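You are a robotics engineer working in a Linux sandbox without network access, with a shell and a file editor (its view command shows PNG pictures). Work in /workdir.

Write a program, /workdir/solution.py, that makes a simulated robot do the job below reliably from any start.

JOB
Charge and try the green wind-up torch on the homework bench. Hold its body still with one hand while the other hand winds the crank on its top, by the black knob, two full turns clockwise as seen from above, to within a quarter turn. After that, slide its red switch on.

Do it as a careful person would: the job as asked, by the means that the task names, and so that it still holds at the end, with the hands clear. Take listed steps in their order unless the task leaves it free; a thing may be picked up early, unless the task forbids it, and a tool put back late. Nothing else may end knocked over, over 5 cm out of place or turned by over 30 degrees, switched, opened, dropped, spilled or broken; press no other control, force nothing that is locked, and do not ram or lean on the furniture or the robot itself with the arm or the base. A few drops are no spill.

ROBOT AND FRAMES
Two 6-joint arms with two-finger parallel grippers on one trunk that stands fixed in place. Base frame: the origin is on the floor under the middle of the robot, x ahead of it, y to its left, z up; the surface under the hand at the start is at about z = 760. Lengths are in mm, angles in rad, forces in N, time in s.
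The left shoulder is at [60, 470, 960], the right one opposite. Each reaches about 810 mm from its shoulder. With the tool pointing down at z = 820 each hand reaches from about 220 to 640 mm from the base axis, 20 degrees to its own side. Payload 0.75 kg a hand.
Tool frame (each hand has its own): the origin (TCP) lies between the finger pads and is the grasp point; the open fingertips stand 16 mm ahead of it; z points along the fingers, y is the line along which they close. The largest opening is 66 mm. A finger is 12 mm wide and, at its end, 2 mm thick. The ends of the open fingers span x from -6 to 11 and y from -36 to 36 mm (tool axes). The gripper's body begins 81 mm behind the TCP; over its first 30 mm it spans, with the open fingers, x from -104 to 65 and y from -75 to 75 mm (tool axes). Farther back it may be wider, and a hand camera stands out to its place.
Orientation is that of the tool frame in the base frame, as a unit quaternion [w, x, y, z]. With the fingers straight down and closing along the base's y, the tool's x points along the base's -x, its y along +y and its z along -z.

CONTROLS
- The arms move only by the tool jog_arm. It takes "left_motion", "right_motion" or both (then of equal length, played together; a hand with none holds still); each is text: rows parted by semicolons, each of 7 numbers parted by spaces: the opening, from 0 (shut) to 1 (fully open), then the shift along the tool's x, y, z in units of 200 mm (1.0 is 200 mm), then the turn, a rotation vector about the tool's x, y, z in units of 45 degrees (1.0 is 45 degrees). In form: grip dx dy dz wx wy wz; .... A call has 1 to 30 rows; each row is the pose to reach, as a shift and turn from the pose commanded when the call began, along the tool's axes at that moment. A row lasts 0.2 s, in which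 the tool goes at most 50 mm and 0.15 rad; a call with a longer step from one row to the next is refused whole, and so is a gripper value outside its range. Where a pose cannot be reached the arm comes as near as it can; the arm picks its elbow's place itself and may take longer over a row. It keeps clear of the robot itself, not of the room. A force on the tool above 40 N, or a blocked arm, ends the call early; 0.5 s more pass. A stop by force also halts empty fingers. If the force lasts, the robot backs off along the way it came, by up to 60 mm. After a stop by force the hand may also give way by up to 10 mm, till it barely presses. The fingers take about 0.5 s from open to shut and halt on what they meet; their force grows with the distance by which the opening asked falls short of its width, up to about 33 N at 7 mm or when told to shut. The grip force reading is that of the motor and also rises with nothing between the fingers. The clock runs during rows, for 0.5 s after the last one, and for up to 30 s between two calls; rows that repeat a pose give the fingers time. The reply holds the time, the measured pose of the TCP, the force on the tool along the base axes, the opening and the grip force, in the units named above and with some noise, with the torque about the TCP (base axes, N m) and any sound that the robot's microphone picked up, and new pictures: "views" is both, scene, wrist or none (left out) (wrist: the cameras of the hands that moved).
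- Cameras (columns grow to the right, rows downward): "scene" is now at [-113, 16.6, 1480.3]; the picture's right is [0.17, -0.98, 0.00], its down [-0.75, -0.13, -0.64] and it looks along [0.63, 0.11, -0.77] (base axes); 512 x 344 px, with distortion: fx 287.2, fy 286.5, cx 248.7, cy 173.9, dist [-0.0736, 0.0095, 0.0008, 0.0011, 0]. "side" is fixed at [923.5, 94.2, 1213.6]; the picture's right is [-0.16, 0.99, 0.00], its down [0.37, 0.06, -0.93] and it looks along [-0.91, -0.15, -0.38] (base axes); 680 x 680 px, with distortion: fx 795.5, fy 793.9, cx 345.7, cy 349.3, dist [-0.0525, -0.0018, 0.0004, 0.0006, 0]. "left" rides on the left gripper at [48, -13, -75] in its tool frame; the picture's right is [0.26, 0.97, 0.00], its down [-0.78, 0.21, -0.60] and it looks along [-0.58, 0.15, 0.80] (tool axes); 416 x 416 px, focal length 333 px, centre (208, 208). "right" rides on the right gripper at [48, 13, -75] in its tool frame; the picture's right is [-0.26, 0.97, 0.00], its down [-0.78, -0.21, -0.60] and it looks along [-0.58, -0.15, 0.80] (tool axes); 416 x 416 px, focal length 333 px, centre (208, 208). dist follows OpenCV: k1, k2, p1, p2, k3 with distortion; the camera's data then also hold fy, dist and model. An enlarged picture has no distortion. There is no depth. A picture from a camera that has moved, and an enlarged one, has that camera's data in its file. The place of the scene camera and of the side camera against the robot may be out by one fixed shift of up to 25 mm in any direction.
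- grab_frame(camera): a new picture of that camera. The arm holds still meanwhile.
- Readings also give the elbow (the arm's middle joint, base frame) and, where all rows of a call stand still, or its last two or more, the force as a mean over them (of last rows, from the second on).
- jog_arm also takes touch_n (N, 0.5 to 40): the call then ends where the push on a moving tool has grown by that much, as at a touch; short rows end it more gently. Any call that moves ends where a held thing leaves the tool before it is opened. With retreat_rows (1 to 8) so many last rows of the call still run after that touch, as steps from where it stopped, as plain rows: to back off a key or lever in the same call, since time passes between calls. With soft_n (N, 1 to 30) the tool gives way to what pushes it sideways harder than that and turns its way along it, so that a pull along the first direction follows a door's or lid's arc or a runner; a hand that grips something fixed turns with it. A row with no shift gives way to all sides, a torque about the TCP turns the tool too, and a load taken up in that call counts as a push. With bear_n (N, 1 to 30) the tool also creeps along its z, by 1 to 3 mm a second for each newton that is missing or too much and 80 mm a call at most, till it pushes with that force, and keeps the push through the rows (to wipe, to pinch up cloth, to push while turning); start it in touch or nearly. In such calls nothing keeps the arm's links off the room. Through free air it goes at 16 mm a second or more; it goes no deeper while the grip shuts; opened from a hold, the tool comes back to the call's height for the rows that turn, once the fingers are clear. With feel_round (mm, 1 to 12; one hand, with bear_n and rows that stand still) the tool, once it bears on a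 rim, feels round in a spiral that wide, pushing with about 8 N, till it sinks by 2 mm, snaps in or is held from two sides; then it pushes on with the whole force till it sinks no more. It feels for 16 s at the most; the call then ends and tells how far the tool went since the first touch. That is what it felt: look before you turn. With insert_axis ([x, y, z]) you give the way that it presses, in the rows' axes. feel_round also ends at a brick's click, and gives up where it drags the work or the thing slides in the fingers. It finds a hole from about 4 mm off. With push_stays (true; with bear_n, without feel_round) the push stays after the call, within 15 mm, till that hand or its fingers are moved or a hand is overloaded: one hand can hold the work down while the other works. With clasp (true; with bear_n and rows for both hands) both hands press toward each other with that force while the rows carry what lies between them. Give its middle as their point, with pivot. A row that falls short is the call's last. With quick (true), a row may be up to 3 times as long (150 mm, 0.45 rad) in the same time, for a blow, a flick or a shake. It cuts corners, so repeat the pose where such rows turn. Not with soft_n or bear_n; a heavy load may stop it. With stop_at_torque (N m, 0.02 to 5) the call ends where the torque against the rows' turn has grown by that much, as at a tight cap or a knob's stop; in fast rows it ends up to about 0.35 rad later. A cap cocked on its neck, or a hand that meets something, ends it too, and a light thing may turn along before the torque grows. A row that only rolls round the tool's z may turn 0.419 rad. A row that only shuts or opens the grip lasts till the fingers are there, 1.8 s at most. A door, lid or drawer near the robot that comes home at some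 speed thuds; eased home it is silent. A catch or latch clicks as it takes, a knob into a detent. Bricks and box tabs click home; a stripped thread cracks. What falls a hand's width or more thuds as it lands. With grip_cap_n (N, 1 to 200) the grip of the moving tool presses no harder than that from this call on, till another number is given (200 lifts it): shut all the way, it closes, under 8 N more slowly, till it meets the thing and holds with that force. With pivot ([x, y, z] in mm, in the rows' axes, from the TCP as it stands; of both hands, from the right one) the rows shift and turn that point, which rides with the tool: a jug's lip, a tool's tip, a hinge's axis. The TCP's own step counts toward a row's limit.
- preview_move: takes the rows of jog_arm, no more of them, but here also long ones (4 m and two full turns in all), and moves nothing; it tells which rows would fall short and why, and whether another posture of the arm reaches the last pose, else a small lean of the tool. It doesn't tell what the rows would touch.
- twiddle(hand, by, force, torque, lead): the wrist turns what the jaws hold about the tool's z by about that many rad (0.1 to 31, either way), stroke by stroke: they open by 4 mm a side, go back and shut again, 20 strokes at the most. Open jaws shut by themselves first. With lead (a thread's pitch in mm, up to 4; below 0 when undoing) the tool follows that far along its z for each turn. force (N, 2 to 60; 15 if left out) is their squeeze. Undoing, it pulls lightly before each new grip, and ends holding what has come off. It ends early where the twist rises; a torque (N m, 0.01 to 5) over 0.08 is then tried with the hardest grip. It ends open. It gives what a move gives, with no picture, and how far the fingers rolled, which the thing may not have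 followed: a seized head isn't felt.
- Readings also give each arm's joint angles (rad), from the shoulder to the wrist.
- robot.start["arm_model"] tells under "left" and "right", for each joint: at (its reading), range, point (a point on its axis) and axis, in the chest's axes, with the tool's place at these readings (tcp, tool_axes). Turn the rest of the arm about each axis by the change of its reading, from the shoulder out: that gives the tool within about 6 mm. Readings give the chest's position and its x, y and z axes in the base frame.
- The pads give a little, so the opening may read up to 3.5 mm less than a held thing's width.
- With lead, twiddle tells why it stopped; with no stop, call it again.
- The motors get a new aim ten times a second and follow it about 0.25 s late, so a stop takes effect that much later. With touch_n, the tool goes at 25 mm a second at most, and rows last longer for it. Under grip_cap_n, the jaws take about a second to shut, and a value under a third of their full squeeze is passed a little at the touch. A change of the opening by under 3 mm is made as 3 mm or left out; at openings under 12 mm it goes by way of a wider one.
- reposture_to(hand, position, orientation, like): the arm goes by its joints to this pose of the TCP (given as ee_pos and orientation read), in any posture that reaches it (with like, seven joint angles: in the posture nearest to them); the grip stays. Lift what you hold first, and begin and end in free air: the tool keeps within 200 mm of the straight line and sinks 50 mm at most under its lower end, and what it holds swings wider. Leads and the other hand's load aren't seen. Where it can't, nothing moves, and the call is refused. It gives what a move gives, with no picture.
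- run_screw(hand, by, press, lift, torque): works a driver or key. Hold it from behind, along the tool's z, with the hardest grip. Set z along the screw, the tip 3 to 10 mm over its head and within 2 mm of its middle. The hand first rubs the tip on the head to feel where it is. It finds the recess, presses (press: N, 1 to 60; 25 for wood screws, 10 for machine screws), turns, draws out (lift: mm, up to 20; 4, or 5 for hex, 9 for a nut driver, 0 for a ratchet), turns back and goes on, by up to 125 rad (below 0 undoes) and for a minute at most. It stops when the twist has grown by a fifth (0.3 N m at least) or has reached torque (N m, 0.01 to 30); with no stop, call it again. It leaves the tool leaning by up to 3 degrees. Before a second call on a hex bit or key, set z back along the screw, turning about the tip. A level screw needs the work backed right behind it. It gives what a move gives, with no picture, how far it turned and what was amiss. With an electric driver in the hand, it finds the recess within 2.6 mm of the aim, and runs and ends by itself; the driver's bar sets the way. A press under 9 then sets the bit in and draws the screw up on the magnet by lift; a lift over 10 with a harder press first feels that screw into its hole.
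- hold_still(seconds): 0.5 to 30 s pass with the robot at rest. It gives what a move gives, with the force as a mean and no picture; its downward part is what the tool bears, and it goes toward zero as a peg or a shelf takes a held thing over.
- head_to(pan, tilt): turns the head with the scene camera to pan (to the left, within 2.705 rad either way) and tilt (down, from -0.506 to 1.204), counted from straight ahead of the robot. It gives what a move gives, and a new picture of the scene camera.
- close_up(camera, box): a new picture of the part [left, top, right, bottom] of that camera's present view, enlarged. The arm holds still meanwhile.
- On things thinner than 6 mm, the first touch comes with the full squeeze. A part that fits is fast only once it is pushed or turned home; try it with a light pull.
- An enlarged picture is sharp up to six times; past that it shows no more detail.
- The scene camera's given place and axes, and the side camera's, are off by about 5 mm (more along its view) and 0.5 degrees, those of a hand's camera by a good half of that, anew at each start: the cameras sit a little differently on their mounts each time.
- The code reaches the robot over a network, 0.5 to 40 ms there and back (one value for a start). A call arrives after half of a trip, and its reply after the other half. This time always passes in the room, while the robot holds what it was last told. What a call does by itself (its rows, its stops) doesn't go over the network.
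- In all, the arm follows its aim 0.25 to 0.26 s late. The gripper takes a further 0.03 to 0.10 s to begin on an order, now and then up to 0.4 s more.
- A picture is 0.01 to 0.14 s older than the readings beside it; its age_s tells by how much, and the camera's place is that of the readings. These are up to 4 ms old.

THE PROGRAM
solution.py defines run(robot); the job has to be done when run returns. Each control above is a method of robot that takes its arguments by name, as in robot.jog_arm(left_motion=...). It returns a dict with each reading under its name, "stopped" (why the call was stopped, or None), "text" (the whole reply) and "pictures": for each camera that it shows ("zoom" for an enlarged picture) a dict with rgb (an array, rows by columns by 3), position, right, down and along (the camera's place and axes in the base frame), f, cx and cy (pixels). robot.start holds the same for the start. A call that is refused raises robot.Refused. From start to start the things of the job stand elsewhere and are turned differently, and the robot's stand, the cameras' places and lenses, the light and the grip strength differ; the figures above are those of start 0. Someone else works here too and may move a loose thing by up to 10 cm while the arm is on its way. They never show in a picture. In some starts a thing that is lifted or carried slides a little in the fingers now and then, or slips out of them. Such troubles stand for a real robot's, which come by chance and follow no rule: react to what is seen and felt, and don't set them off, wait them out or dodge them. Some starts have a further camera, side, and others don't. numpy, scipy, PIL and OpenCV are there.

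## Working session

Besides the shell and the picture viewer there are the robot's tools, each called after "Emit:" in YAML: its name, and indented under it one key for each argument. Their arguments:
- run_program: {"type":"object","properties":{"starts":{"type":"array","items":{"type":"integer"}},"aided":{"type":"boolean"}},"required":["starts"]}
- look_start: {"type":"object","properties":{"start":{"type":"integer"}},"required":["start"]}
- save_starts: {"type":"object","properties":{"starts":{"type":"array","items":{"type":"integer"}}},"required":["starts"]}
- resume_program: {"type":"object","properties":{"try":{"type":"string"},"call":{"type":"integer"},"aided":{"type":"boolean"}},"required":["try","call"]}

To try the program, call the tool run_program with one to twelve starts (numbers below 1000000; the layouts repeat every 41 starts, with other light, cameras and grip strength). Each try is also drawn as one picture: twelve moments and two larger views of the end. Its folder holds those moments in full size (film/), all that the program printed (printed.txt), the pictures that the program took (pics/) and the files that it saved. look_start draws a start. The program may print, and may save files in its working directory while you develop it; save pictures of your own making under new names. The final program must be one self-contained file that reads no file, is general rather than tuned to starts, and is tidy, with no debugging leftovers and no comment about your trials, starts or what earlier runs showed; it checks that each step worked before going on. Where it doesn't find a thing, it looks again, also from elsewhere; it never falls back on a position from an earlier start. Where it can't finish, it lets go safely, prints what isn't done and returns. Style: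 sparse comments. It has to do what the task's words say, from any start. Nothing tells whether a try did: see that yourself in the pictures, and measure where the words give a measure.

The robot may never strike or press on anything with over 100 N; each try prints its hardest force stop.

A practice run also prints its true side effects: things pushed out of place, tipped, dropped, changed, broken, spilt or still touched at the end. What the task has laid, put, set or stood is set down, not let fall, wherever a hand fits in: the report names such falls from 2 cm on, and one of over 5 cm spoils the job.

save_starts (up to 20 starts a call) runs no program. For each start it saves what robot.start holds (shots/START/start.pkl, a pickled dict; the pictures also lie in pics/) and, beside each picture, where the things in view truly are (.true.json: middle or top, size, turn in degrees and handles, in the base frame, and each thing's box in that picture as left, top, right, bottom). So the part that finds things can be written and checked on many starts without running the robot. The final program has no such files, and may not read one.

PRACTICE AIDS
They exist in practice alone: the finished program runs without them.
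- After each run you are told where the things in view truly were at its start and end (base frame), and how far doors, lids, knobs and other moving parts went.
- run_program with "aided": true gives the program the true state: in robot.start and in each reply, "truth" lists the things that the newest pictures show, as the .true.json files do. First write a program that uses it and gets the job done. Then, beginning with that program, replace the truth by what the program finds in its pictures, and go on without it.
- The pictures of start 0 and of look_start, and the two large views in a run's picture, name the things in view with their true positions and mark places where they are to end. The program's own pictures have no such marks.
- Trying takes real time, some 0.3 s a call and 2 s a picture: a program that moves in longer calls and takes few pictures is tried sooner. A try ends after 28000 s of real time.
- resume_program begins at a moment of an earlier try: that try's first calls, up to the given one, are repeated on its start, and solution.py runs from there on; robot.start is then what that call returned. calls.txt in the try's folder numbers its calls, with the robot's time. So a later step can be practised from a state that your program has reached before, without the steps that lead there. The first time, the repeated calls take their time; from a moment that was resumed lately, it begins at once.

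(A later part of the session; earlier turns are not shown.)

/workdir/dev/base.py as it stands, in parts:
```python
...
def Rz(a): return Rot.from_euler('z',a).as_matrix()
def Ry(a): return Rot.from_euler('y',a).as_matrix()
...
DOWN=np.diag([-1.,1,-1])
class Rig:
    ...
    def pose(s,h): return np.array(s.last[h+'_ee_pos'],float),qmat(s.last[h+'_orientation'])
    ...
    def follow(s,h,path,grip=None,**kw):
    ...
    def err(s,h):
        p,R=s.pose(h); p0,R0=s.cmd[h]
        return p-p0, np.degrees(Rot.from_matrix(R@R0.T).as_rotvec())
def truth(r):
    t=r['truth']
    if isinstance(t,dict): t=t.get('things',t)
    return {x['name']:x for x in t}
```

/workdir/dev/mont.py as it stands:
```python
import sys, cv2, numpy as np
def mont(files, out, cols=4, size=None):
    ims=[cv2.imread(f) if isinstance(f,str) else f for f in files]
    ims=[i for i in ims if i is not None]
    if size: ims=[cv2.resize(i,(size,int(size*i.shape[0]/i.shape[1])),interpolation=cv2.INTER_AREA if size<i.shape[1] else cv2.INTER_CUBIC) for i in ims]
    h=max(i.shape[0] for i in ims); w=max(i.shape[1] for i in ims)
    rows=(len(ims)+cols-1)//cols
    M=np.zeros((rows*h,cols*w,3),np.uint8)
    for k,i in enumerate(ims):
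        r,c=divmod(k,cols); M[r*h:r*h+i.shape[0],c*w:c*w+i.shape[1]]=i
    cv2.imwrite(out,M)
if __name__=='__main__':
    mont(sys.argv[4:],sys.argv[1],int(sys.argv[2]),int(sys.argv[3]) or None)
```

View /workdir/dev/m.png

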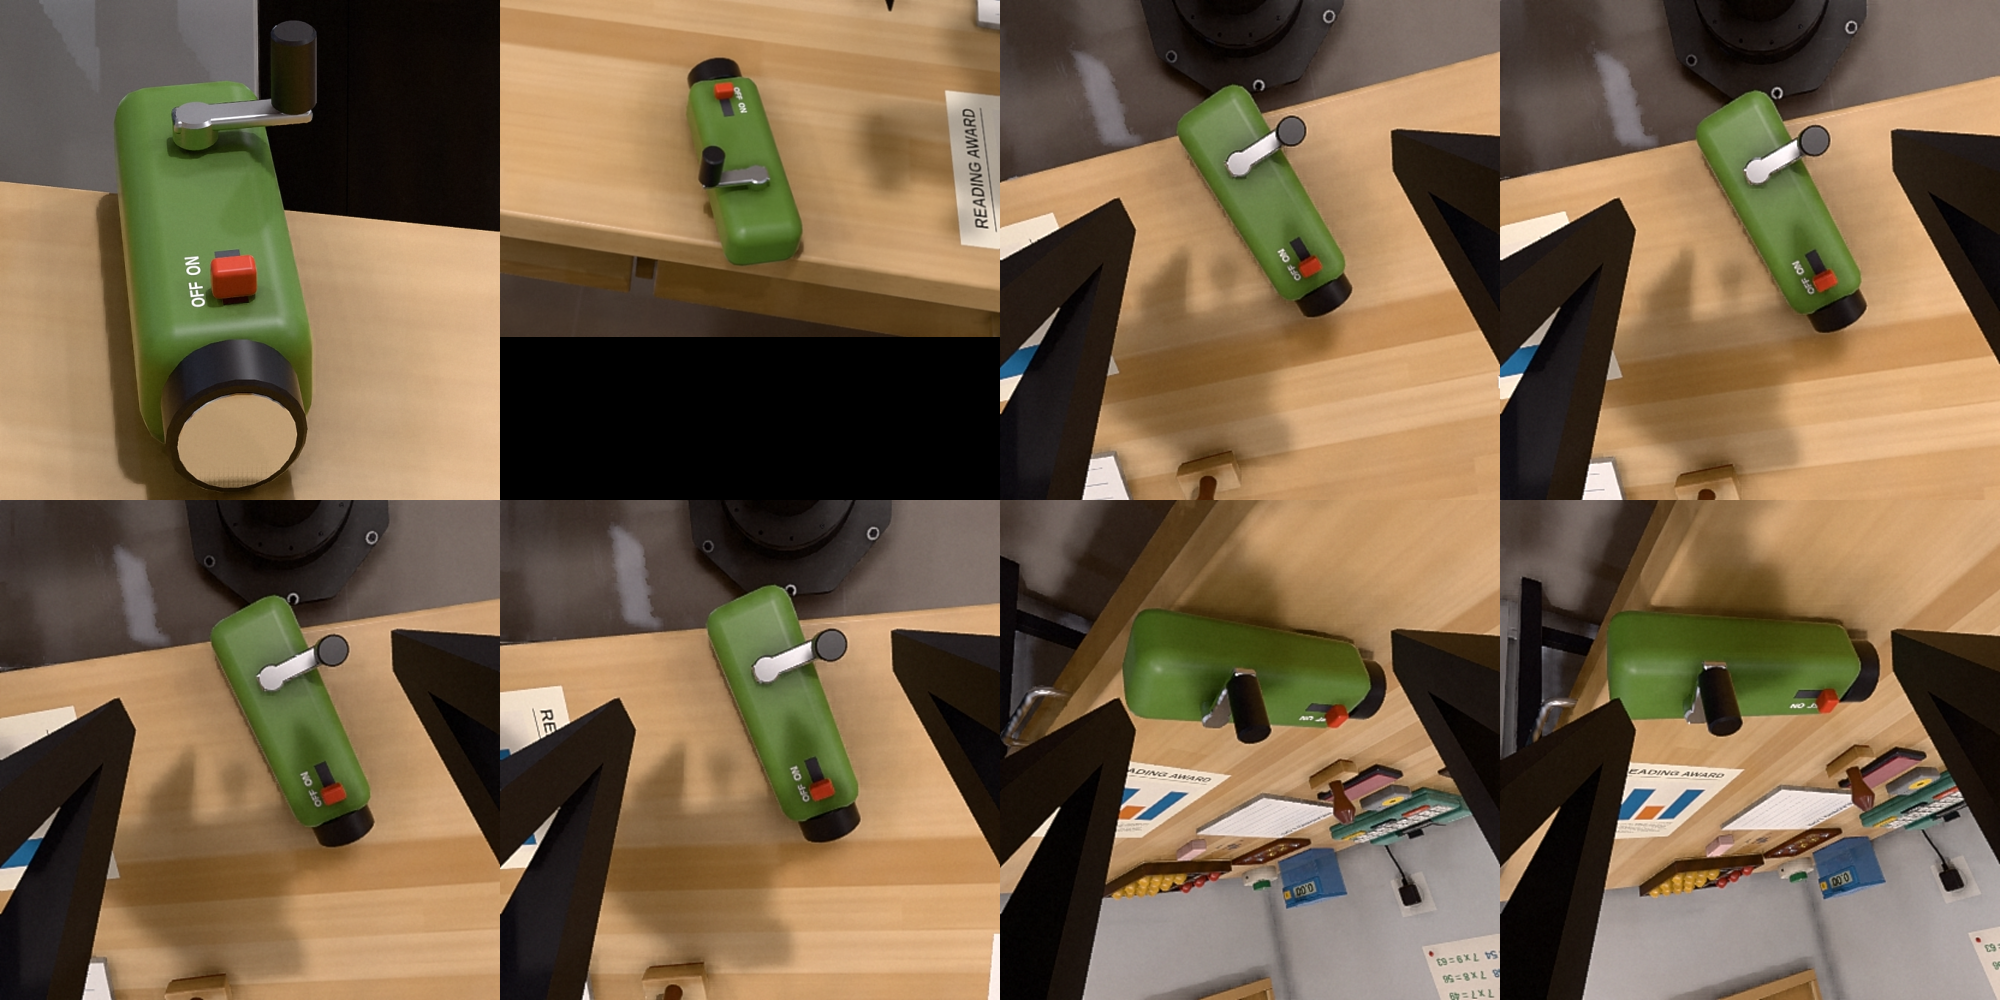

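```bash
cd /workdir; cat > dev/kin0.py <<'E'
import sys; sys.path.insert(0,'/workdir/dev')
from base import *
SIDE={'left':-1,'right':1}
UP,OFF,FORE,HAND=305.85,0.196,300.,199.7
def fk(h,q):
    s=SIDE[h]; H=Rz(s*q[0])
    sh=np.array([60,-470*s,960.])
    el=sh+H@Ry(q[1]+OFF)@[0,0,UP]; F=H@Ry(q[1]+q[3]); wr=el+F@[0,0,FORE]
    R=F@Rz(s*q[4])@Ry(q[5])@Rz(s*q[6])
    return wr+R[:,2]*HAND,R,el
if __name__=='__main__':
    for i in (0,5,27):
        s=pickle.load(open(f'shots/{i}/start.pkl','rb'))
        for h in SIDE:
            m=s['arm_model'][h]; p,R,el=fk(h,m['at'])
            print(i,h,p-np.array(m['tcp'])-[0,0,960],np.abs(R-np.array(m['tool_axes']).T).max(),np.abs(R-np.array(m['tool_axes'])).max(),p-s[h+'_ee_pos'])
    for r in pickle.load(open('runs/005_start0/log.pkl','rb'))[2:]:
        print(list(r.keys())[:8]); break
E
python3 dev/kin0.py; cat runs/005_start0/pics/002_zoom.json; echo; cat runs/005_start0/pics/005_right.json; python3 - <<'E'
import pickle
L=pickle.load(open('/workdir/runs/005_start0/log.pkl','rb'))
for r in L[:3]: print({k:(v if k not in('pictures','truth') else '..') for k,v in r.items()}, [(c,p['rgb'].shape) for c,p in r['pictures'].items()])
E
```

```text
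0 left [-0.14 -0.03  0.06] 0.0008264557450069919 0.00837283083353957 [-0.14  0.07  0.06]
0 right [-0.06 -0.02  0.01] 0.0008643745136508538 0.013864374513650853 [ 0.04 -0.02 -0.09]
5 left [-0.11  0.01 -0.01] 0.000934663572725784 0.023134663572725783 [-0.01 -0.19 -0.11]
5 right [-0.08 -0.05  0.02] 0.0007118097252078312 0.007311809725207831 [-0.18 -0.15  0.12]
27 left [-0.04 -0.03  0.02] 0.0008869705167983826 0.010772784646271818 [0.26 0.07 0.02]
27 right [-0.06  0.01  0.08] 0.0008290169349258504 0.01282901693492585 [-0.16 -0.19  0.08]
['stopped', 'text', 'taken', 'truth', 'pictures']
{"position": [923.5, 94.2, 1213.6], "right": [-0.158, 0.9874, 0.0], "down": [0.3738, 0.0598, -0.9256], "along": [-0.914, -0.1462, -0.3786], "f": 2657.9, "cx": 427.1, "cy": -404.6, "age_s": 0.095}
{"position": [338.7, -23.1, 1063.5], "right": [0.2328, 0.9685, -0.0893], "down": [0.9424, -0.2019, 0.2667], "along": [0.2403, -0.1462, -0.9597], "f": 333.0, "cx": 208.0, "cy": 208.0, "age_s": 0.082}{'stopped': None, 'text': '3.34 times; it has an f, cx and cy of its own', '3.34 times; it has an f, cx and cy of its own': '', 'truth': '..', 'pictures': '..'} [('zoom', (680, 680, 3))]
{'stopped': None, 'text': '4.02 times; it has an f, cx and cy of its own', '4.02 times; it has an f, cx and cy of its own': '', 'truth': '..', 'pictures': '..'} [('zoom', (346, 512, 3))]
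{'stopped': None, 'text': 'taken', 'taken': '', 'truth': '..', 'pictures': '..'} [('right', (416, 416, 3))]
```

```bash
cd /workdir; cat >> dev/base.py <<'E'
SIDE={'left':-1,'right':1}
UP,OFF,FORE,HAND=305.85,0.196,300.,199.7
def fk(h,q):
    s=SIDE[h]; H=Rz(s*q[0])
    sh=np.array([60,-470*s,960.])
    el=sh+H@Ry(q[1]+OFF)@[0,0,UP]; F=H@Ry(q[1]+q[3]); wr=el+F@[0,0,FORE]
    R=F@Rz(s*q[4])@Ry(q[5])@Rz(s*q[6])
    return wr+R[:,2]*HAND,R
def ik(h,p,R,br=1):
    s=SIDE[h]; w=p-HAND*R[:,2]-[60,-470*s,960.]
    hd=np.arctan2(w[1],w[0]); r=np.hypot(w[0],w[1]); D=np.hypot(r,w[2])
    if D>UP+FORE-1: return None
    phi=np.arctan2(r,w[2]); a=np.arccos((UP**2+D*D-FORE**2)/(2*UP*D)); b=np.arccos((FORE**2+D*D-UP**2)/(2*FORE*D))
    q2=phi-a-OFF; q4=phi+b-q2; M=(Rz(hd)@Ry(phi+b)).T@R
    return np.array([s*hd,q2,0,q4,s*np.arctan2(br*M[1,2],br*M[0,2]),br*np.arccos(M[2,2]),s*np.arctan2(br*M[2,1],-br*M[2,0])])
def jmove(g,h,p,R,grip=None,br=1,**kw):
    q0=ik(h,*g.cmd[h],br=np.sign(g.last[h+'_joint angles'][5])); q1=ik(h,np.array(p,float),R,br)
    print('jmove',h,q1)
    n=1
    while True:
        path=[fk(h,q0+(q1-q0)*k/n) for k in range(n+1)]
        if all(np.linalg.norm(a[0]-b[0])<35 and Rot.from_matrix(a[1].T@b[1]).magnitude()<.13 for a,b in zip(path,path[1:])): break
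        n+=1
    r=g.follow(h,path[1:],grip,**kw)
    if 'reach' in r['text']: print([l for l in r['text'].split('\n') if 'reach' in l])
    return r
def aim(az,tilt,top):
    # az: heading the fingers point to; top: hand camera above
    return Rz(az)@Ry(-tilt)@DOWN@(Rz(np.pi) if top else np.eye(3))
E
cat > dev/e2.py <<'E'
def run(robot):
    g=Rig(robot); D=np.radians
    T=truth(robot.start); t=T['wind-up torch']; c=np.array(t['centre']); yaw=np.radians(t['yaw'])
    log=[]
    def snap(h,**kw):
        r=robot.close_up(camera=h,**kw) if kw else robot.grab_frame(camera=h)
        log.append(dict(pic=list(r['pictures'].values())[0],state={k:v for k,v in g.last.items() if k!='pictures'},cam=h,cmd=dict(g.cmd)))
        if h in SIDE: print('snap',len(log)-1,h,g.pose(h)[0],g.err(h),g.last[h+'_contact_force'])
    jmove(g,'left',[300,380,1080],DOWN)
    for a in (0,90):
        jmove(g,'right',[420,-20,1000],Rz(D(a+9))@DOWN); snap('side',box=[130,0,530,400])
    jmove(g,'right',[420,-20,1000],Rz(D(9))@DOWN,grip=0); g.follow('right',[g.cmd['right']]*4); snap('side',box=[130,0,530,400]); snap('right')
    for h,lst in (('right',[(60,35,1,120),(60,35,1,70),(100,35,1,70),(100,25,1,70),(100,45,1,70),(60,40,0,110),(90,30,0,110),(30,30,0,110),(30,10,0,150)]),('left',[(-90,35,1,120),(-90,35,1,70),(-110,35,1,70),(-90,30,0,110),(-40,30,0,110)])):
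        for az,tl,top,up in lst:
            R=aim(D(az),D(tl),top); p=c+[0,0,up+23]
            if not top: p=p-R[:,2]*[1,1,0]*150
            q=ik(h,p,R)
            if q is None or q[1]>1.13 or abs(q[6])>3: print('skip',az,tl,top,up,q); continue
            jmove(g,h,p,R,grip=1); snap(h)
        jmove(g,h,[300,-380*SIDE[h],1080],DOWN)
    snap('scene'); snap('side')
    pickle.dump(log,open('log.pkl','wb'))
E
cat dev/base.py dev/e2.py > solution.py
```

```text
(no output)
```

Emit:
run_program:
  starts: [0]
  aided: true

```text
start 0: the program crashed; ended at 3 s after 1 calls; force stops 0; side effects: none; picture: runs/006_start0/film.png
truly, at the start (base frame, mm): wind-up torch middle [385.0, -29.0, 782.0], turned -162.0 degrees; torch crank middle [341.0, -19.0, 823.0], turned to -0.0 degrees (shut 0.0, open 360.0); wind-up torch switch middle [425.0, -12.0, 811.0], slid to 0.0 (shut 0.0, open 14.0); reading award middle [430.0, -300.0, 760.0], its own corners [[360.0, -408.0, 760.0], [508.0, -402.0, 760.0], [500.0, -192.0, 760.0], [352.0, -198.0, 760.0]], 100% lying open; rubber stamp middle [615.0, -140.0, 794.0], turned -85.0 degrees
truly, at the end (base frame, mm): wind-up torch middle [385.0, -29.0, 782.0], turned -162.0 degrees; torch crank middle [341.0, -19.0, 823.0], turned to -0.0 degrees (shut 0.0, open 360.0); wind-up torch switch middle [425.0, -12.0, 811.0], slid to 0.0 (shut 0.0, open 14.0); reading award middle [430.0, -300.0, 760.0], its own corners [[360.0, -408.0, 760.0], [508.0, -402.0, 760.0], [500.0, -192.0, 760.0], [352.0, -198.0, 760.0]], 100% lying open; rubber stamp middle [615.0, -140.0, 794.0], turned -85.0 degrees; battery tester key middle [605.0, 373.0, 779.0], slid to -0.0 (shut 0.0, open 2.0); battery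 tester middle [625.0, 405.0, 775.0], turned -90.0 degrees
truly, parts that move: torch crank turns from 0 (shut) to 360 (open) degrees: -0 at the start, -0 to -0 on the way, -0 at the end; wind-up torch switch slides from 0 (shut) to 14 (open) mm: 0 at the start, 0 to 0 on the way, 0 at the end; battery tester key slides from 0 (shut) to 2 (open) mm: -0 at the start, -0 to -0 on the way, -0 at the end
jmove left [ 0.36 -0.34  0.    1.85 -0.    1.63  0.36]
jmove right None
Traceback (most recent call last):
  File "solution.py", line 79, in run
    jmove(g,'right',[420,-20,1000],Rz(D(a+9))@DOWN); snap('side',box=[130,0,530,400])
    ~~~~~^^^^^^^^^^^^^^^^^^^^^^^^^^^^^^^^^^^^^^^^^^
  File "solution.py", line 60, in jmove
    path=[fk(h,q0+(q1-q0)*k/n) for k in range(n+1)]
                   ~~^~~
TypeError: unsupported operand type(s) for -: 'NoneType' and 'float'
```

```bash
cd /workdir; sed -i 's/\[420,-20,1000\]/[370,-60,1000]/g; s/box=\[130,0,530,400\]/box=[60,0,460,400]/g' dev/e2.py; cat dev/base.py dev/e2.py > solution.py
```

```text
(no output)
```

Emit:
run_program:
  starts: [0]
  aided: true

```text
start 0: the program ran to its end; ended at 51 s after 41 calls; force stops 0; side effects: none; picture: runs/007_start0/film.png
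truly, at the start (base frame, mm): wind-up torch middle [385.0, -29.0, 782.0], turned -162.0 degrees; torch crank middle [341.0, -19.0, 823.0], turned to -0.0 degrees (shut 0.0, open 360.0); wind-up torch switch middle [425.0, -12.0, 811.0], slid to 0.0 (shut 0.0, open 14.0); reading award middle [430.0, -300.0, 760.0], its own corners [[360.0, -408.0, 760.0], [508.0, -402.0, 760.0], [500.0, -192.0, 760.0], [352.0, -198.0, 760.0]], 100% lying open; rubber stamp middle [615.0, -140.0, 794.0], turned -85.0 degrees
truly, at the end (base frame, mm): wind-up torch middle [443.0, 8.0, 782.0], turned -160.0 degrees; torch crank middle [399.0, 17.0, 823.0], turned to 0.1 degrees (shut 0.0, open 360.0); wind-up torch switch middle [482.0, 27.0, 811.0], slid to 0.0 (shut 0.0, open 14.0); reading award middle [430.0, -300.0, 760.0], its own corners [[360.0, -408.0, 760.0], [508.0, -402.0, 760.0], [500.0, -192.0, 760.0], [352.0, -198.0, 760.0]], 100% lying open; battery tester key middle [605.0, 373.0, 779.0], slid to -0.0 (shut 0.0, open 2.0); big pink eraser middle [615.0, -435.0, 769.0], turned -82.0 degrees; battery tester middle [625.0, 405.0, 775.0], turned -90.0 degrees
truly, parts that move: torch crank turns from 0 (shut) to 360 (open) degrees: -0 at the start, -0 to 0.1 on the way, 0.1 at the end; wind-up torch switch slides from 0 (shut) to 14 (open) mm: 0 at the start, 0 to 0 on the way, 0 at the end; battery tester key slides from 0 (shut) to 2 (open) mm: -0 at the start, -0 to -0 on the way, -0 at the end; bench right drawer slides from 0 (shut) to 328 (open) mm: 0 at the start, 0 to 0 on the way, 0 at the end; bench left drawer slides from 0 (shut) to 328 (open) mm: 0 at the start, 0 to 0 on the way, 0 at the end
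ht [ 370.   -60.7 1000.9] (array([-0. , -0.7,  0.9]), array([ 0.  , -0.  ,  0.18])) [-3.7, -5.0, -1.3]
jmove right [0.91 0.37 0.   1.65 0.16 0.52 2.89]
snap 4 right [383.1 -28.1 913. ] (array([ -1.9,   0.9, -12. ]), array([-1.39,  0.81,  0.58])) [10.7, 14.6, -2.6]
jmove right [0.91 0.45 0.   1.71 0.21 0.39 2.83]
snap 5 right [385.2 -26.2 885.5] (array([ 0.2,  2.8, 10.5]), array([ 0.47, -0.39, -0.  ])) [2.0, 3.4, 5.9]
jmove right [0.76 0.57 0.   1.49 0.7  0.84 1.74]
snap 6 right [384.4 -30.3 877.4] (array([-0.6, -1.3,  2.4]), array([-0.09, -0.57, -0.14])) [-13.0, -11.4, 0.5]
jmove right [0.81 0.6  0.   1.38 0.43 0.94 1.99]
snap 7 right [385.9 -30.4 878.6] (array([ 0.9, -1.4,  3.6]), array([ 0.42, -0.08, -0.47])) [-13.2, -13.5, 0.6]
jmove right [0.71 0.57 0.   1.59 1.   0.81 1.45]
snap 8 right [382.  -29.1 863.8] (array([ -3. ,  -0.1, -11.2]), array([-1.21,  0.67,  0.42])) [13.3, 11.0, -4.6]
jmove right [ 0.86  0.1   0.    2.13  0.51  0.25 -0.64]
snap 9 right [ 338.1 -112.8  908.4] (array([ 1.31, -0.3 , -6.6 ]), array([-0.65,  0.84, -0.31])) [9.4, 8.7, -3.8]
jmove right [ 0.69  0.33  0.    1.72  0.55  0.83 -1.21]
snap 10 right [ 383.6 -105.9  917.2] (array([-1.4, -1.9,  2.2]), array([ 0.33, -0.49, -0.05])) [-12.0, -9.1, -1.0]
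jmove right [ 1.11  0.25  0.    1.83 -0.47  0.66  0.91]
snap 11 right [322.  -68.6 905.7] (array([ 1.95, -2.1 , -9.3 ]), array([-1.13,  0.7 , -0.15])) [7.2, 15.4, -1.9]
jmove right [ 0.99  0.5   0.    1.22 -0.08  1.27  0.48]
snap 12 right [361.4 -43.1 955.5] (array([-1.04, -1.08,  0.5 ]), array([ 0.23, -0.63, -0.1 ])) [-11.4, -16.4, -4.0]
jmove right [ 0.36 -0.34  0.    1.85  0.    1.63  0.36]
jmove left [0.87 0.59 0.   1.28 0.51 0.85 2.18]
snap 13 left [385.5 -26.3 927.2] (array([0.5, 2.7, 2.2]), array([ 0.1 ,  0.03, -0.44])) [-11.4, 14.1, -0.2]
jmove left [0.87 0.65 0.   1.34 0.58 0.74 2.09]
snap 14 left [386.7 -30.7 883.9] (array([ 1.7, -1.7,  8.9]), array([-0.67, -0.33, -0.24])) [1.8, -3.8, 5.2]
jmove left [0.82 0.76 0.   1.13 0.64 1.03 1.77]
snap 15 left [384.1 -28.9 878.2] (array([-0.9,  0.1,  3.2]), array([0.01, 0.06, 0.43])) [-14.1, 14.6, 0.2]
jmove left [ 0.78  0.44  0.    1.53  0.49  0.85 -1.06]
snap 16 left [384.1  44.6 903.4] (array([ -0.9,  -1.4, -11.6]), array([0.93, 1.44, 0.03])) [14.5, -12.5, -2.0]
jmove left [ 1.11  0.36  0.    1.66 -0.34  0.66  0.63]
snap 17 left [329.1  19.4 904.8] (array([  1.55,   0.19, -10.2 ]), array([ 1.27,  0.82, -0.08])) [9.6, -15.6, -2.8]
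jmove left [ 0.36 -0.34  0.    1.85 -0.    1.63  0.36]
```

```bash
cd /workdir/runs/007_start0; head -8 printed.txt; python3 ../../dev/mont.py ../../dev/m.png 3 0 pics/*zoom*.png;  python3 ../../dev/mont.py ../../dev/m2.png 5 330 $(ls pics/*right.png | tail -n +2) $(ls pics/*left.png | tail -n +2)
```

```text
jmove left [ 0.36 -0.34  0.    1.85 -0.    1.63  0.36]
jmove right [0.92 0.58 0.   0.91 0.   1.64 0.77]
jmove right [ 0.92  0.58  0.    0.91  0.    1.64 -0.8 ]
jmove right [0.92 0.58 0.   0.91 0.   1.64 0.77]
snap 3 right [ 370.   -60.7 1000.9] (array([-0. , -0.7,  0.9]), array([ 0.  , -0.  ,  0.18])) [-3.7, -5.0, -1.3]
jmove right [0.91 0.37 0.   1.65 0.16 0.52 2.89]
snap 4 right [383.1 -28.1 913. ] (array([ -1.9,   0.9, -12. ]), array([-1.39,  0.81,  0.58])) [10.7, 14.6, -2.6]
jmove right [0.91 0.45 0.   1.71 0.21 0.39 2.83]
```

View /workdir/dev/m.png

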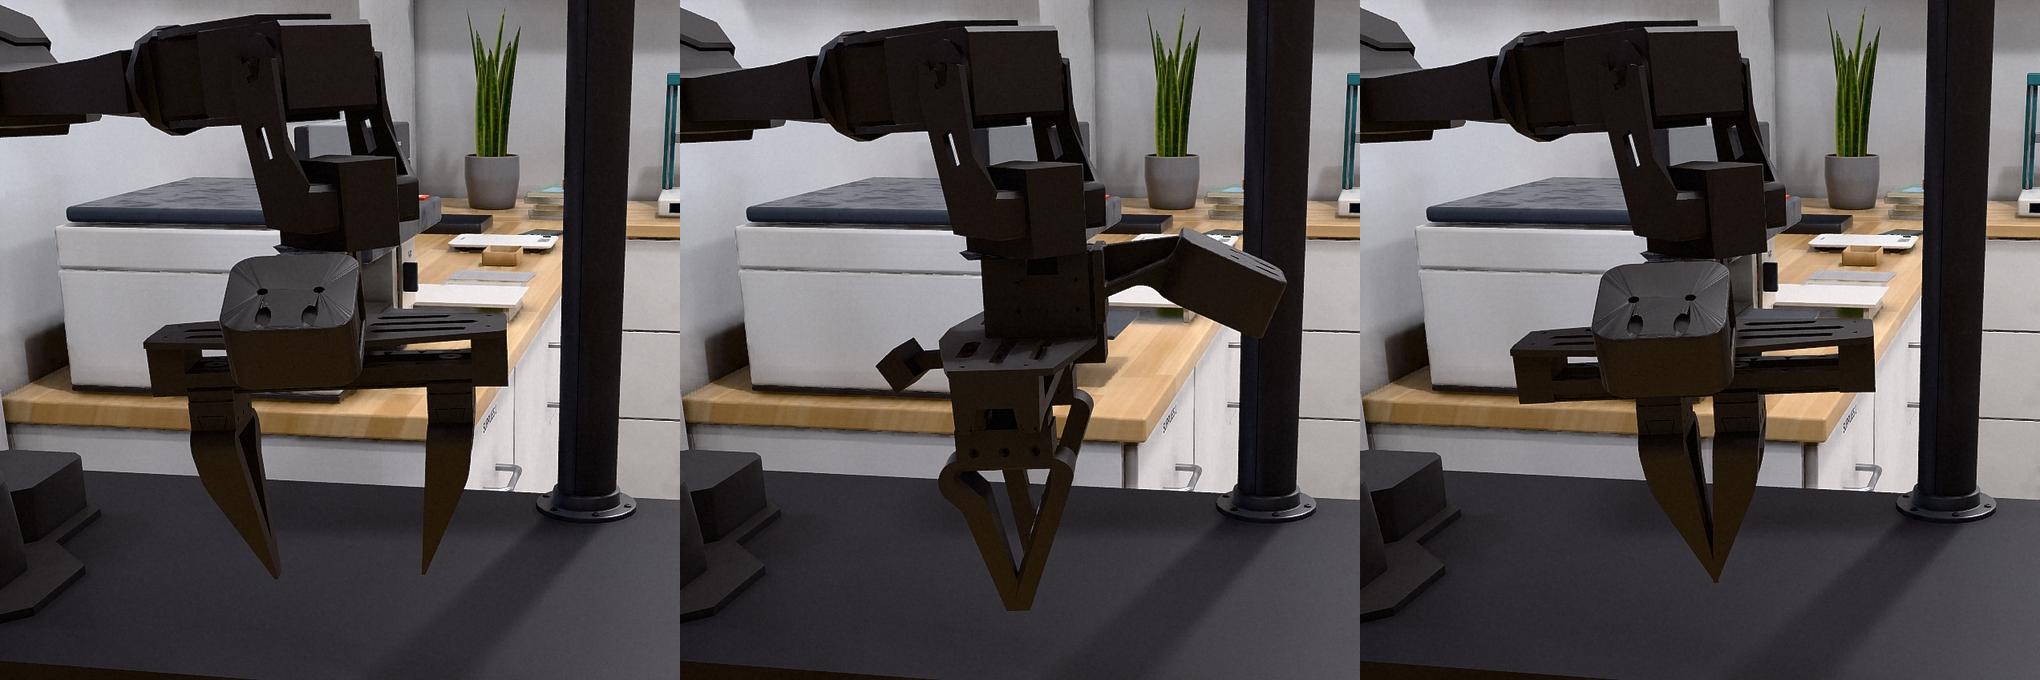

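View /workdir/dev/m2.png

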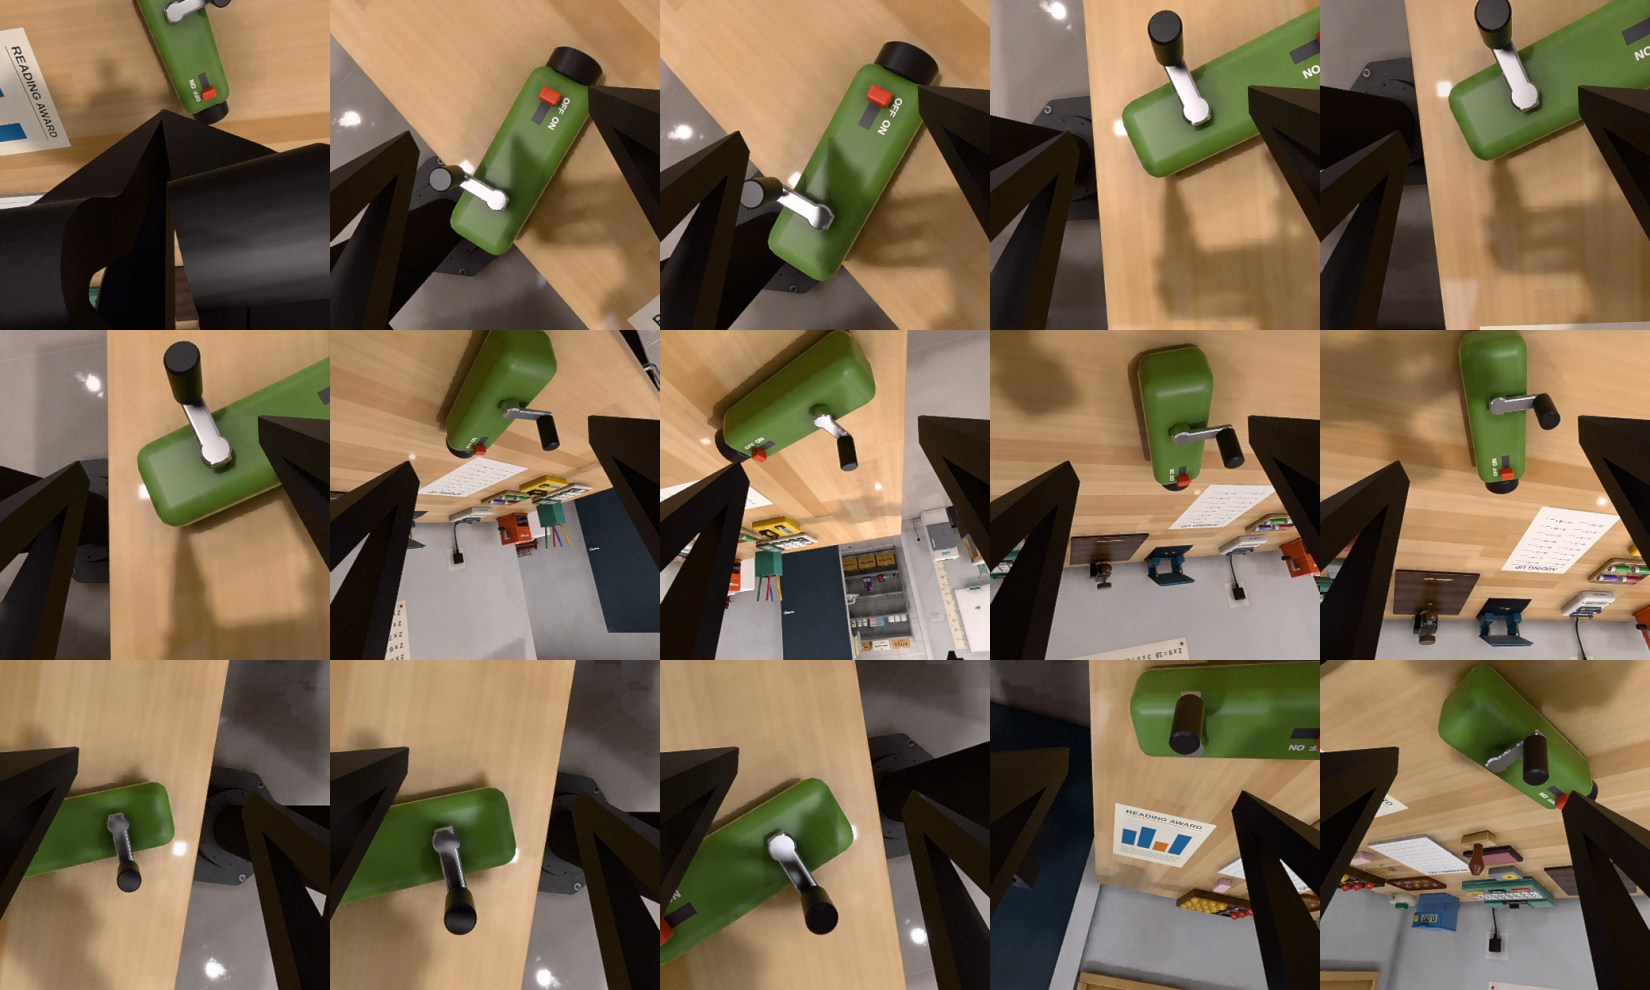

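```bash
cd /workdir; cat > dev/fitmodel.py <<'E'
import sys; sys.path.insert(0,'/workdir/dev')
from base import *
from scipy.optimize import least_squares
from scipy import ndimage as ndi
import json
L=pickle.load(open('runs/007_start0/log.pkl','rb')); L0=pickle.load(open('runs/005_start0/log.pkl','rb'))
A=(np.array([385,-29,760.]),-162); B=(np.array([443,8,760.]),-160)
pics=[(list(L0[i]['pictures'].values())[0],A) for i in (0,1,2,5,6,7)]+[(L[i]['pic'],A if i<6 else B) for i in (4,5,6,7,8,9,10,11,12,13,14,15,16,17)]
def sph(n=400):
    k=np.arange(n)+.5; z=1-2*k/n; a=k*2.399963; r=np.sqrt(1-z*z); return np.c_[r*np.cos(a),r*np.sin(a),z]
S=sph(1500)
def rbox(c,h,r): return np.array(c)+np.sign(S)*(np.array(h)-r)+S*r
def cyl(c,r,h,ax):
    a=np.linspace(0,2*np.pi,48,endpoint=False); P=np.vstack([np.c_[r*np.cos(a),r*np.sin(a),np.full(48,s*h)] for s in(-1,1)])
    return np.array(c)+(P if ax==2 else P[:,[2,0,1]])
def parts(m):
    return dict(body=rbox([8.5,0,22.5],[m['L'],27.5,22.5],m['r']),head=cyl([-74,0,m['hz']],m['hr'],74+m['hx'] if 0 else -m['hx']-74,0),
      switch=rbox([m['sx'],m['sy'],m['sz']-6],[m['sl'],m['sw'],6],2.),knob=cyl([m['px'],-m['cr'],(m['k0']+m['k1'])/2],m['kr'],(m['k1']-m['k0'])/2,2),
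      hub=cyl([m['px'],0,51],8,6,2))
def cam(pic,T,d):
    C=np.array([pic['right'],pic['down'],pic['along']]); R=C@Rz(np.radians(T[1])); t=C@(T[0]-pic['position'])
    return Rot.from_rotvec(d[3:]/100).as_matrix()@R,t+d[:3]
def proj(pic,R,t,P):
    X=P@R.T+t; return X[:,:2]/X[:,2:]*pic['f']+[pic['cx'],pic['cy']]
def hull(uv): return uv[cv2.convexHull(uv.astype(np.float32),returnPoints=False)[:,0]]
def sd(H,p):
    e=np.roll(H,-1,0)-H; n=np.c_[e[:,1],-e[:,0]]; n/=np.linalg.norm(n,axis=1)[:,None]+1e-12
    if n[0]@(H[0]-H.mean(0))<0:n=-n
    return (p@n.T-(H*n).sum(1)).max(1)
def edges(pic,H,name,reach):
    im=pic['rgb'].astype(float); Rr,G,Bb=im.transpose(2,0,1)
    s=np.r_[0,np.cumsum(np.linalg.norm(np.roll(H,-1,0)-H,axis=1))]; u=np.linspace(0,s[-1],100 if name=='body' else 40,endpoint=False)
    Hc=np.vstack([H,H[:1]]); at=lambda u:np.c_[np.interp(u%s[-1],s,Hc[:,0]),np.interp(u%s[-1],s,Hc[:,1])]
    p=at(u); e=at(u+1)-at(u-1); n=np.c_[e[:,1],-e[:,0]]; n/=np.linalg.norm(n,axis=1)[:,None]
    if n[0]@(p[0]-H.mean(0))<0:n=-n
    k=np.arange(-reach-3,reach+3.1,.25); Q=p[:,None]+k[None,:,None]*n[:,None]
    c=np.stack([ndi.map_coordinates(im[...,i],[Q[...,1],Q[...,0]],order=1,cval=np.nan) for i in range(3)],-1)
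    out=[]
    for i in range(len(p)):
        if np.isnan(c[i]).any(): continue
        r,g,b=c[i].T
        f={'body':g-r,'switch':r-g,'knob':-(r+g+b)/2,'head':-(r+g+b)/2}[name]
        d=f[:-12]-f[12:]; j=np.argmax(d[6:-6])+6
        if d[j]<25: continue
        ins,outs=c[i,j-6],c[i,j+18]
        if name=='body' and not(ins[1]>ins[0]*1.1 and outs[0]>outs[1]*1.1 and outs[0]>55): continue
        if name=='switch' and not(ins[0]>ins[1]*2 and outs[0]<outs[1]*1.5): continue
        if name in('knob','head') and not(ins.max()<75 and outs[0]>outs[1]*1.1 and outs[0]>90): continue
        w=np.clip(d[j-6:j+7]-d[j]*.6,0,None); out.append(p[i]+n[i]*(w@k[j:j+13]/w.sum()))
    return np.array(out).reshape(-1,2)
m=dict(L=75,r=11,hz=22.5,hr=20,hx=-83.5,sx=-43.5,sy=-4,sz=57,sl=6,sw=6,px=38.5,cr=35,k0=60,k1=89,kr=8.5)
free=['L','r','hz','hr','hx','sx','sy','sz','sl','sw','px','cr','k1','kr']
D=np.zeros((len(pics),6))
# coarse start from the green region
for i,(pic,T) in enumerate(pics):
    im=pic['rgb'].astype(float); g=(im[...,1]>im[...,0]*1.15)&(im[...,1]>im[...,2]*1.4)&(im[...,1]>35); w=(im[...,0]>im[...,1]*1.15)&(im[...,0]>70)
    sc=g*1.-w; best=None
    for dx in range(-16,17,2):
      for dy in range(-16,17,2):
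        R,t=cam(pic,T,np.array([dx,dy,0,0,0,0.])); M=np.zeros(g.shape,np.uint8); cv2.fillConvexPoly(M,np.round(hull(proj(pic,R,t,parts(m)['body'][::5]))).astype(np.int32),1)
        v=sc[M>0].sum()
        if best is None or v>best[0]: best=(v,dx,dy)
    D[i,:2]=best[1:]
for it,reach in enumerate((14,10,8,6,4,3,3)):
    E=[]
    for (pic,T),d in zip(pics,D):
        R,t=cam(pic,T,d); P=parts(m); E.append({n:edges(pic,hull(proj(pic,R,t,P[n])),n,reach*(2 if pic['f']>2000 else 1)) for n in('body','switch','knob','head')})
    def res1(i,d,P):
        pic,T=pics[i]; R,t=cam(pic,T,d); k=t[2]/pic['f']
        return np.concatenate([sd(hull(proj(pic,R,t,P[n])),e)*k/.3 for n,e in E[i].items() if len(e)]+[d/[20,20,20,6,6,6]])
    P=parts(m)
    for i in range(len(pics)): D[i]=least_squares(lambda d:res1(i,d,P),D[i],loss='cauchy',f_scale=max(1,reach/3),diff_step=None,max_nfev=15).x
    if it>=3:
        for gn in range(2):
            r0=[res1(i,D[i],parts(m)) for i in range(len(pics))]; N=sum(map(len,r0)); J=np.zeros((N,len(free)+D.size)); o=np.r_[0,np.cumsum([len(r) for r in r0])]
            for k,n in enumerate(free):
                P=parts({**m,n:m[n]+.05}); J[:,k]=(np.concatenate([res1(i,D[i],P) for i in range(len(pics))])-np.concatenate(r0))/.05
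            P=parts(m)
            for i in range(len(pics)):
                for k in range(6): J[o[i]:o[i+1],len(free)+6*i+k]=(res1(i,D[i]+np.eye(6)[k]*.05,P)-r0[i])/.05
            r=np.concatenate(r0); w=1/np.sqrt(1+r*r); x=np.linalg.lstsq(J*w[:,None],-r*w,rcond=None)[0]
            for k,n in enumerate(free): m[n]+=x[k]
            D+=x[len(free):].reshape(-1,6)
        print({k:round(float(v),2) for k,v in m.items()},np.median(np.abs(r))*.3)
ims=[]
for (pic,T),d,e in zip(pics,D,E):
    R,t=cam(pic,T,d); im=cv2.resize(pic['rgb'][...,::-1],None,fx=2,fy=2,interpolation=cv2.INTER_CUBIC)
    for n,P in parts(m).items(): cv2.polylines(im,[np.round((hull(proj(pic,R,t,P))*2+.5)*16).astype(np.int32)],True,(255,255,0),1,cv2.LINE_AA,4)
    ims.append(im)
    C=np.array([pic['right'],pic['down'],pic['along']]); Rt=Rz(np.radians(T[1]))
    Ctrue=R@Rt.T; ptrue=T[0]-Ctrue.T@t; tcp=np.array([0,0,97.])
    print(d,{n:len(v) for n,v in e.items()},'rot err',np.degrees(Rot.from_matrix(Ctrue.T@C).as_rotvec()),'cam',ptrue-pic['position'],'tcp',ptrue+Ctrue.T@tcp-pic['position']-C.T@tcp)
from mont import mont
mont([ims[i] for i in (0,4,7,10,12,17)],'dev/m.png',3,640)
E
time python3 dev/fitmodel.py
```

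```text
{'L': 75.87, 'r': 12.26, 'hz': 22.99, 'hr': 21.1, 'hx': -83.73, 'sx': -44.08, 'sy': -3.9, 'sz': 57.23, 'sl': 4.46, 'sw': 6.67, 'px': 39.08, 'cr': 34.91, 'k0': 60.0, 'k1': 88.58, 'kr': 7.91} 0.1396135248043304
{'L': 76.09, 'r': 12.18, 'hz': 22.55, 'hr': 21.3, 'hx': -84.62, 'sx': -44.49, 'sy': -4.01, 'sz': 57.27, 'sl': 4.2, 'sw': 6.89, 'px': 39.21, 'cr': 35.09, 'k0': 60.0, 'k1': 88.54, 'kr': 7.88} 0.09235463860764881
{'L': 76.17, 'r': 12.16, 'hz': 22.43, 'hr': 21.35, 'hx': -84.88, 'sx': -44.59, 'sy': -4.03, 'sz': 57.29, 'sl': 4.13, 'sw': 6.94, 'px': 39.32, 'cr': 35.07, 'k0': 60.0, 'k1': 88.48, 'kr': 7.89} 0.08883338283043317
{'L': 76.2, 'r': 12.17, 'hz': 22.41, 'hr': 21.35, 'hx': -84.93, 'sx': -44.6, 'sy': -4.05, 'sz': 57.31, 'sl': 4.11, 'sw': 6.95, 'px': 39.38, 'cr': 35.06, 'k0': 60.0, 'k1': 88.48, 'kr': 7.88} 0.08865729737927731
[-2.24 -8.07  3.8  16.93 -3.11  1.18] {'body': 12, 'switch': 33, 'knob': 0, 'head': 7} rot err [ 2.82 -9.37 -1.39] cam [-71.81 -33.32  82.29] tcp [-64.89 -29.07  67.73]
[  7.97 -15.47  20.06  -0.01   0.58  -0.31] {'body': 59, 'switch': 40, 'knob': 12, 'head': 18} rot err [0.36 0.06 0.08] cam [-24.98  -1.78   6.2 ] tcp [-25.07  -1.22   6.21]
[-17.09  -1.61  10.72   0.6   -5.96  -2.37] {'body': 76, 'switch': 37, 'knob': 2, 'head': 22} rot err [ 3.46 -1.22 -0.36] cam [-3.67 -0.84  9.11] tcp [-1.76  4.65  8.93]
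[-16.37  -5.91  14.27   1.37  -6.34  -2.3 ] {'body': 74, 'switch': 40, 'knob': 6, 'head': 21} rot err [ 3.78 -1.1  -0.27] cam [-2.16 -1.15 12.34] tcp [-0.42  4.89 12.03]
[ 1.43 11.16  7.89 -6.2  -0.43 -0.44] {'body': 44, 'switch': 39, 'knob': 16, 'head': 19} rot err [2.78 2.07 0.85] cam [-3.62 -2.14  5.38] tcp [-4.24  0.82  0.17]
[-1.41 10.    8.31 -5.86 -0.98 -0.52] {'body': 39, 'switch': 40, 'knob': 22, 'head': 19} rot err [2.9  1.41 1.14] cam [-3.12 -0.79  5.98] tcp [-2.86  2.5   1.26]
[ 4.03  5.47  4.81 -3.46  0.88 -0.71] {'body': 37, 'switch': 40, 'knob': 1, 'head': 20} rot err [ 1.73 -0.92 -0.72] cam [-2.63 -0.98  4.96] tcp [-1.02  2.09  4.91]
[ 2.92  4.54  5.59 -3.85  1.25 -2.11] {'body': 30, 'switch': 40, 'knob': 5, 'head': 21} rot err [ 1.94 -0.83 -1.55] cam [-1.72 -2.76  5.73] tcp [-0.08  0.81  5.87]
[-8.01 -0.29  6.53 -2.87 -1.44 -5.38] {'body': 47, 'switch': 0, 'knob': 29, 'head': 0} rot err [ 1.17 -1.01 -3.24] cam [ 2.83 -2.33  3.83] tcp [4.38 0.36 3.56]
[-4.48  3.11  6.76 -4.26  0.16 -4.01] {'body': 39, 'switch': 0, 'knob': 18, 'head': 0} rot err [ 2.15 -0.52 -2.52] cam [ 2.42 -1.94  4.17] tcp [2.53 2.13 3.41]
[-9.01 -2.74  6.21 -0.01 -2.84 -4.94] {'body': 39, 'switch': 0, 'knob': 36, 'head': 0} rot err [-0.58 -1.31 -2.94] cam [2.83 0.49 3.7 ] tcp [5.54 0.4  3.2 ]
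[ 11.35 -12.82   0.96   1.85   2.94  -1.72] {'body': 34, 'switch': 40, 'knob': 36, 'head': 15} rot err [ 0.88 -0.11 -2.04] cam [ 4.38 -4.5   7.3 ] tcp [ 6.98 -6.27  8.51]
[12.78 -9.73  3.86 -0.12  4.19 -0.25] {'body': 28, 'switch': 40, 'knob': 25, 'head': 18} rot err [-0.52 -0.74 -2.23] cam [3.55 1.65 9.77] tcp [7.44 0.64 9.2 ]
[-3.09 -0.91  2.87 -1.48 -0.23 -3.79] {'body': 36, 'switch': 40, 'knob': 34, 'head': 7} rot err [ 1.66  1.48 -0.71] cam [ 0.77 -1.01  4.47] tcp [ 0.07 -0.82  3.21]
[-6.47 -6.07 -0.12  0.42 -1.25 -3.72] {'body': 54, 'switch': 40, 'knob': 34, 'head': 16} rot err [ 2.03  0.35 -0.94] cam [2.98 0.12 3.15] tcp [2.94 1.35 3.53]
[ 4.77 -6.59  3.58  4.68 -0.44 -6.36] {'body': 43, 'switch': 0, 'knob': 34, 'head': 0} rot err [ 1.99  0.85 -3.98] cam [5.8  1.18 2.8 ] tcp [4.63 5.58 3.15]
[ 3.99 -2.98  3.11  3.84 -0.98 -6.51] {'body': 38, 'switch': 0, 'knob': 34, 'head': 0} rot err [ 1.46  1.01 -3.99] cam [5.27 0.95 2.48] tcp [3.72 4.44 2.79]
[ 3.03 -4.36  3.55  2.88 -1.45 -6.48] {'body': 43, 'switch': 8, 'knob': 31, 'head': 0} rot err [ 1.2   0.85 -3.87] cam [4.83 2.08 3.11] tcp [3.92 5.05 3.48]
[ 3.72  5.97  7.53 -5.75  2.99  0.26] {'body': 38, 'switch': 0, 'knob': 9, 'head': 0} rot err [ 2.76  1.55 -1.95] cam [3.13 1.58 6.16] tcp [-0.97  3.27  1.7 ]
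[-15.31   1.68   3.3   -1.88  -1.84  -4.24] {'body': 35, 'switch': 27, 'knob': 1, 'head': 6} rot err [ 2.84 -0.25 -0.21] cam [3.01 6.64 0.46] tcp [ 3.04  8.46 -1.34]
real	0m9.291s
user	0m10.141s
sys	0m0.151s
```

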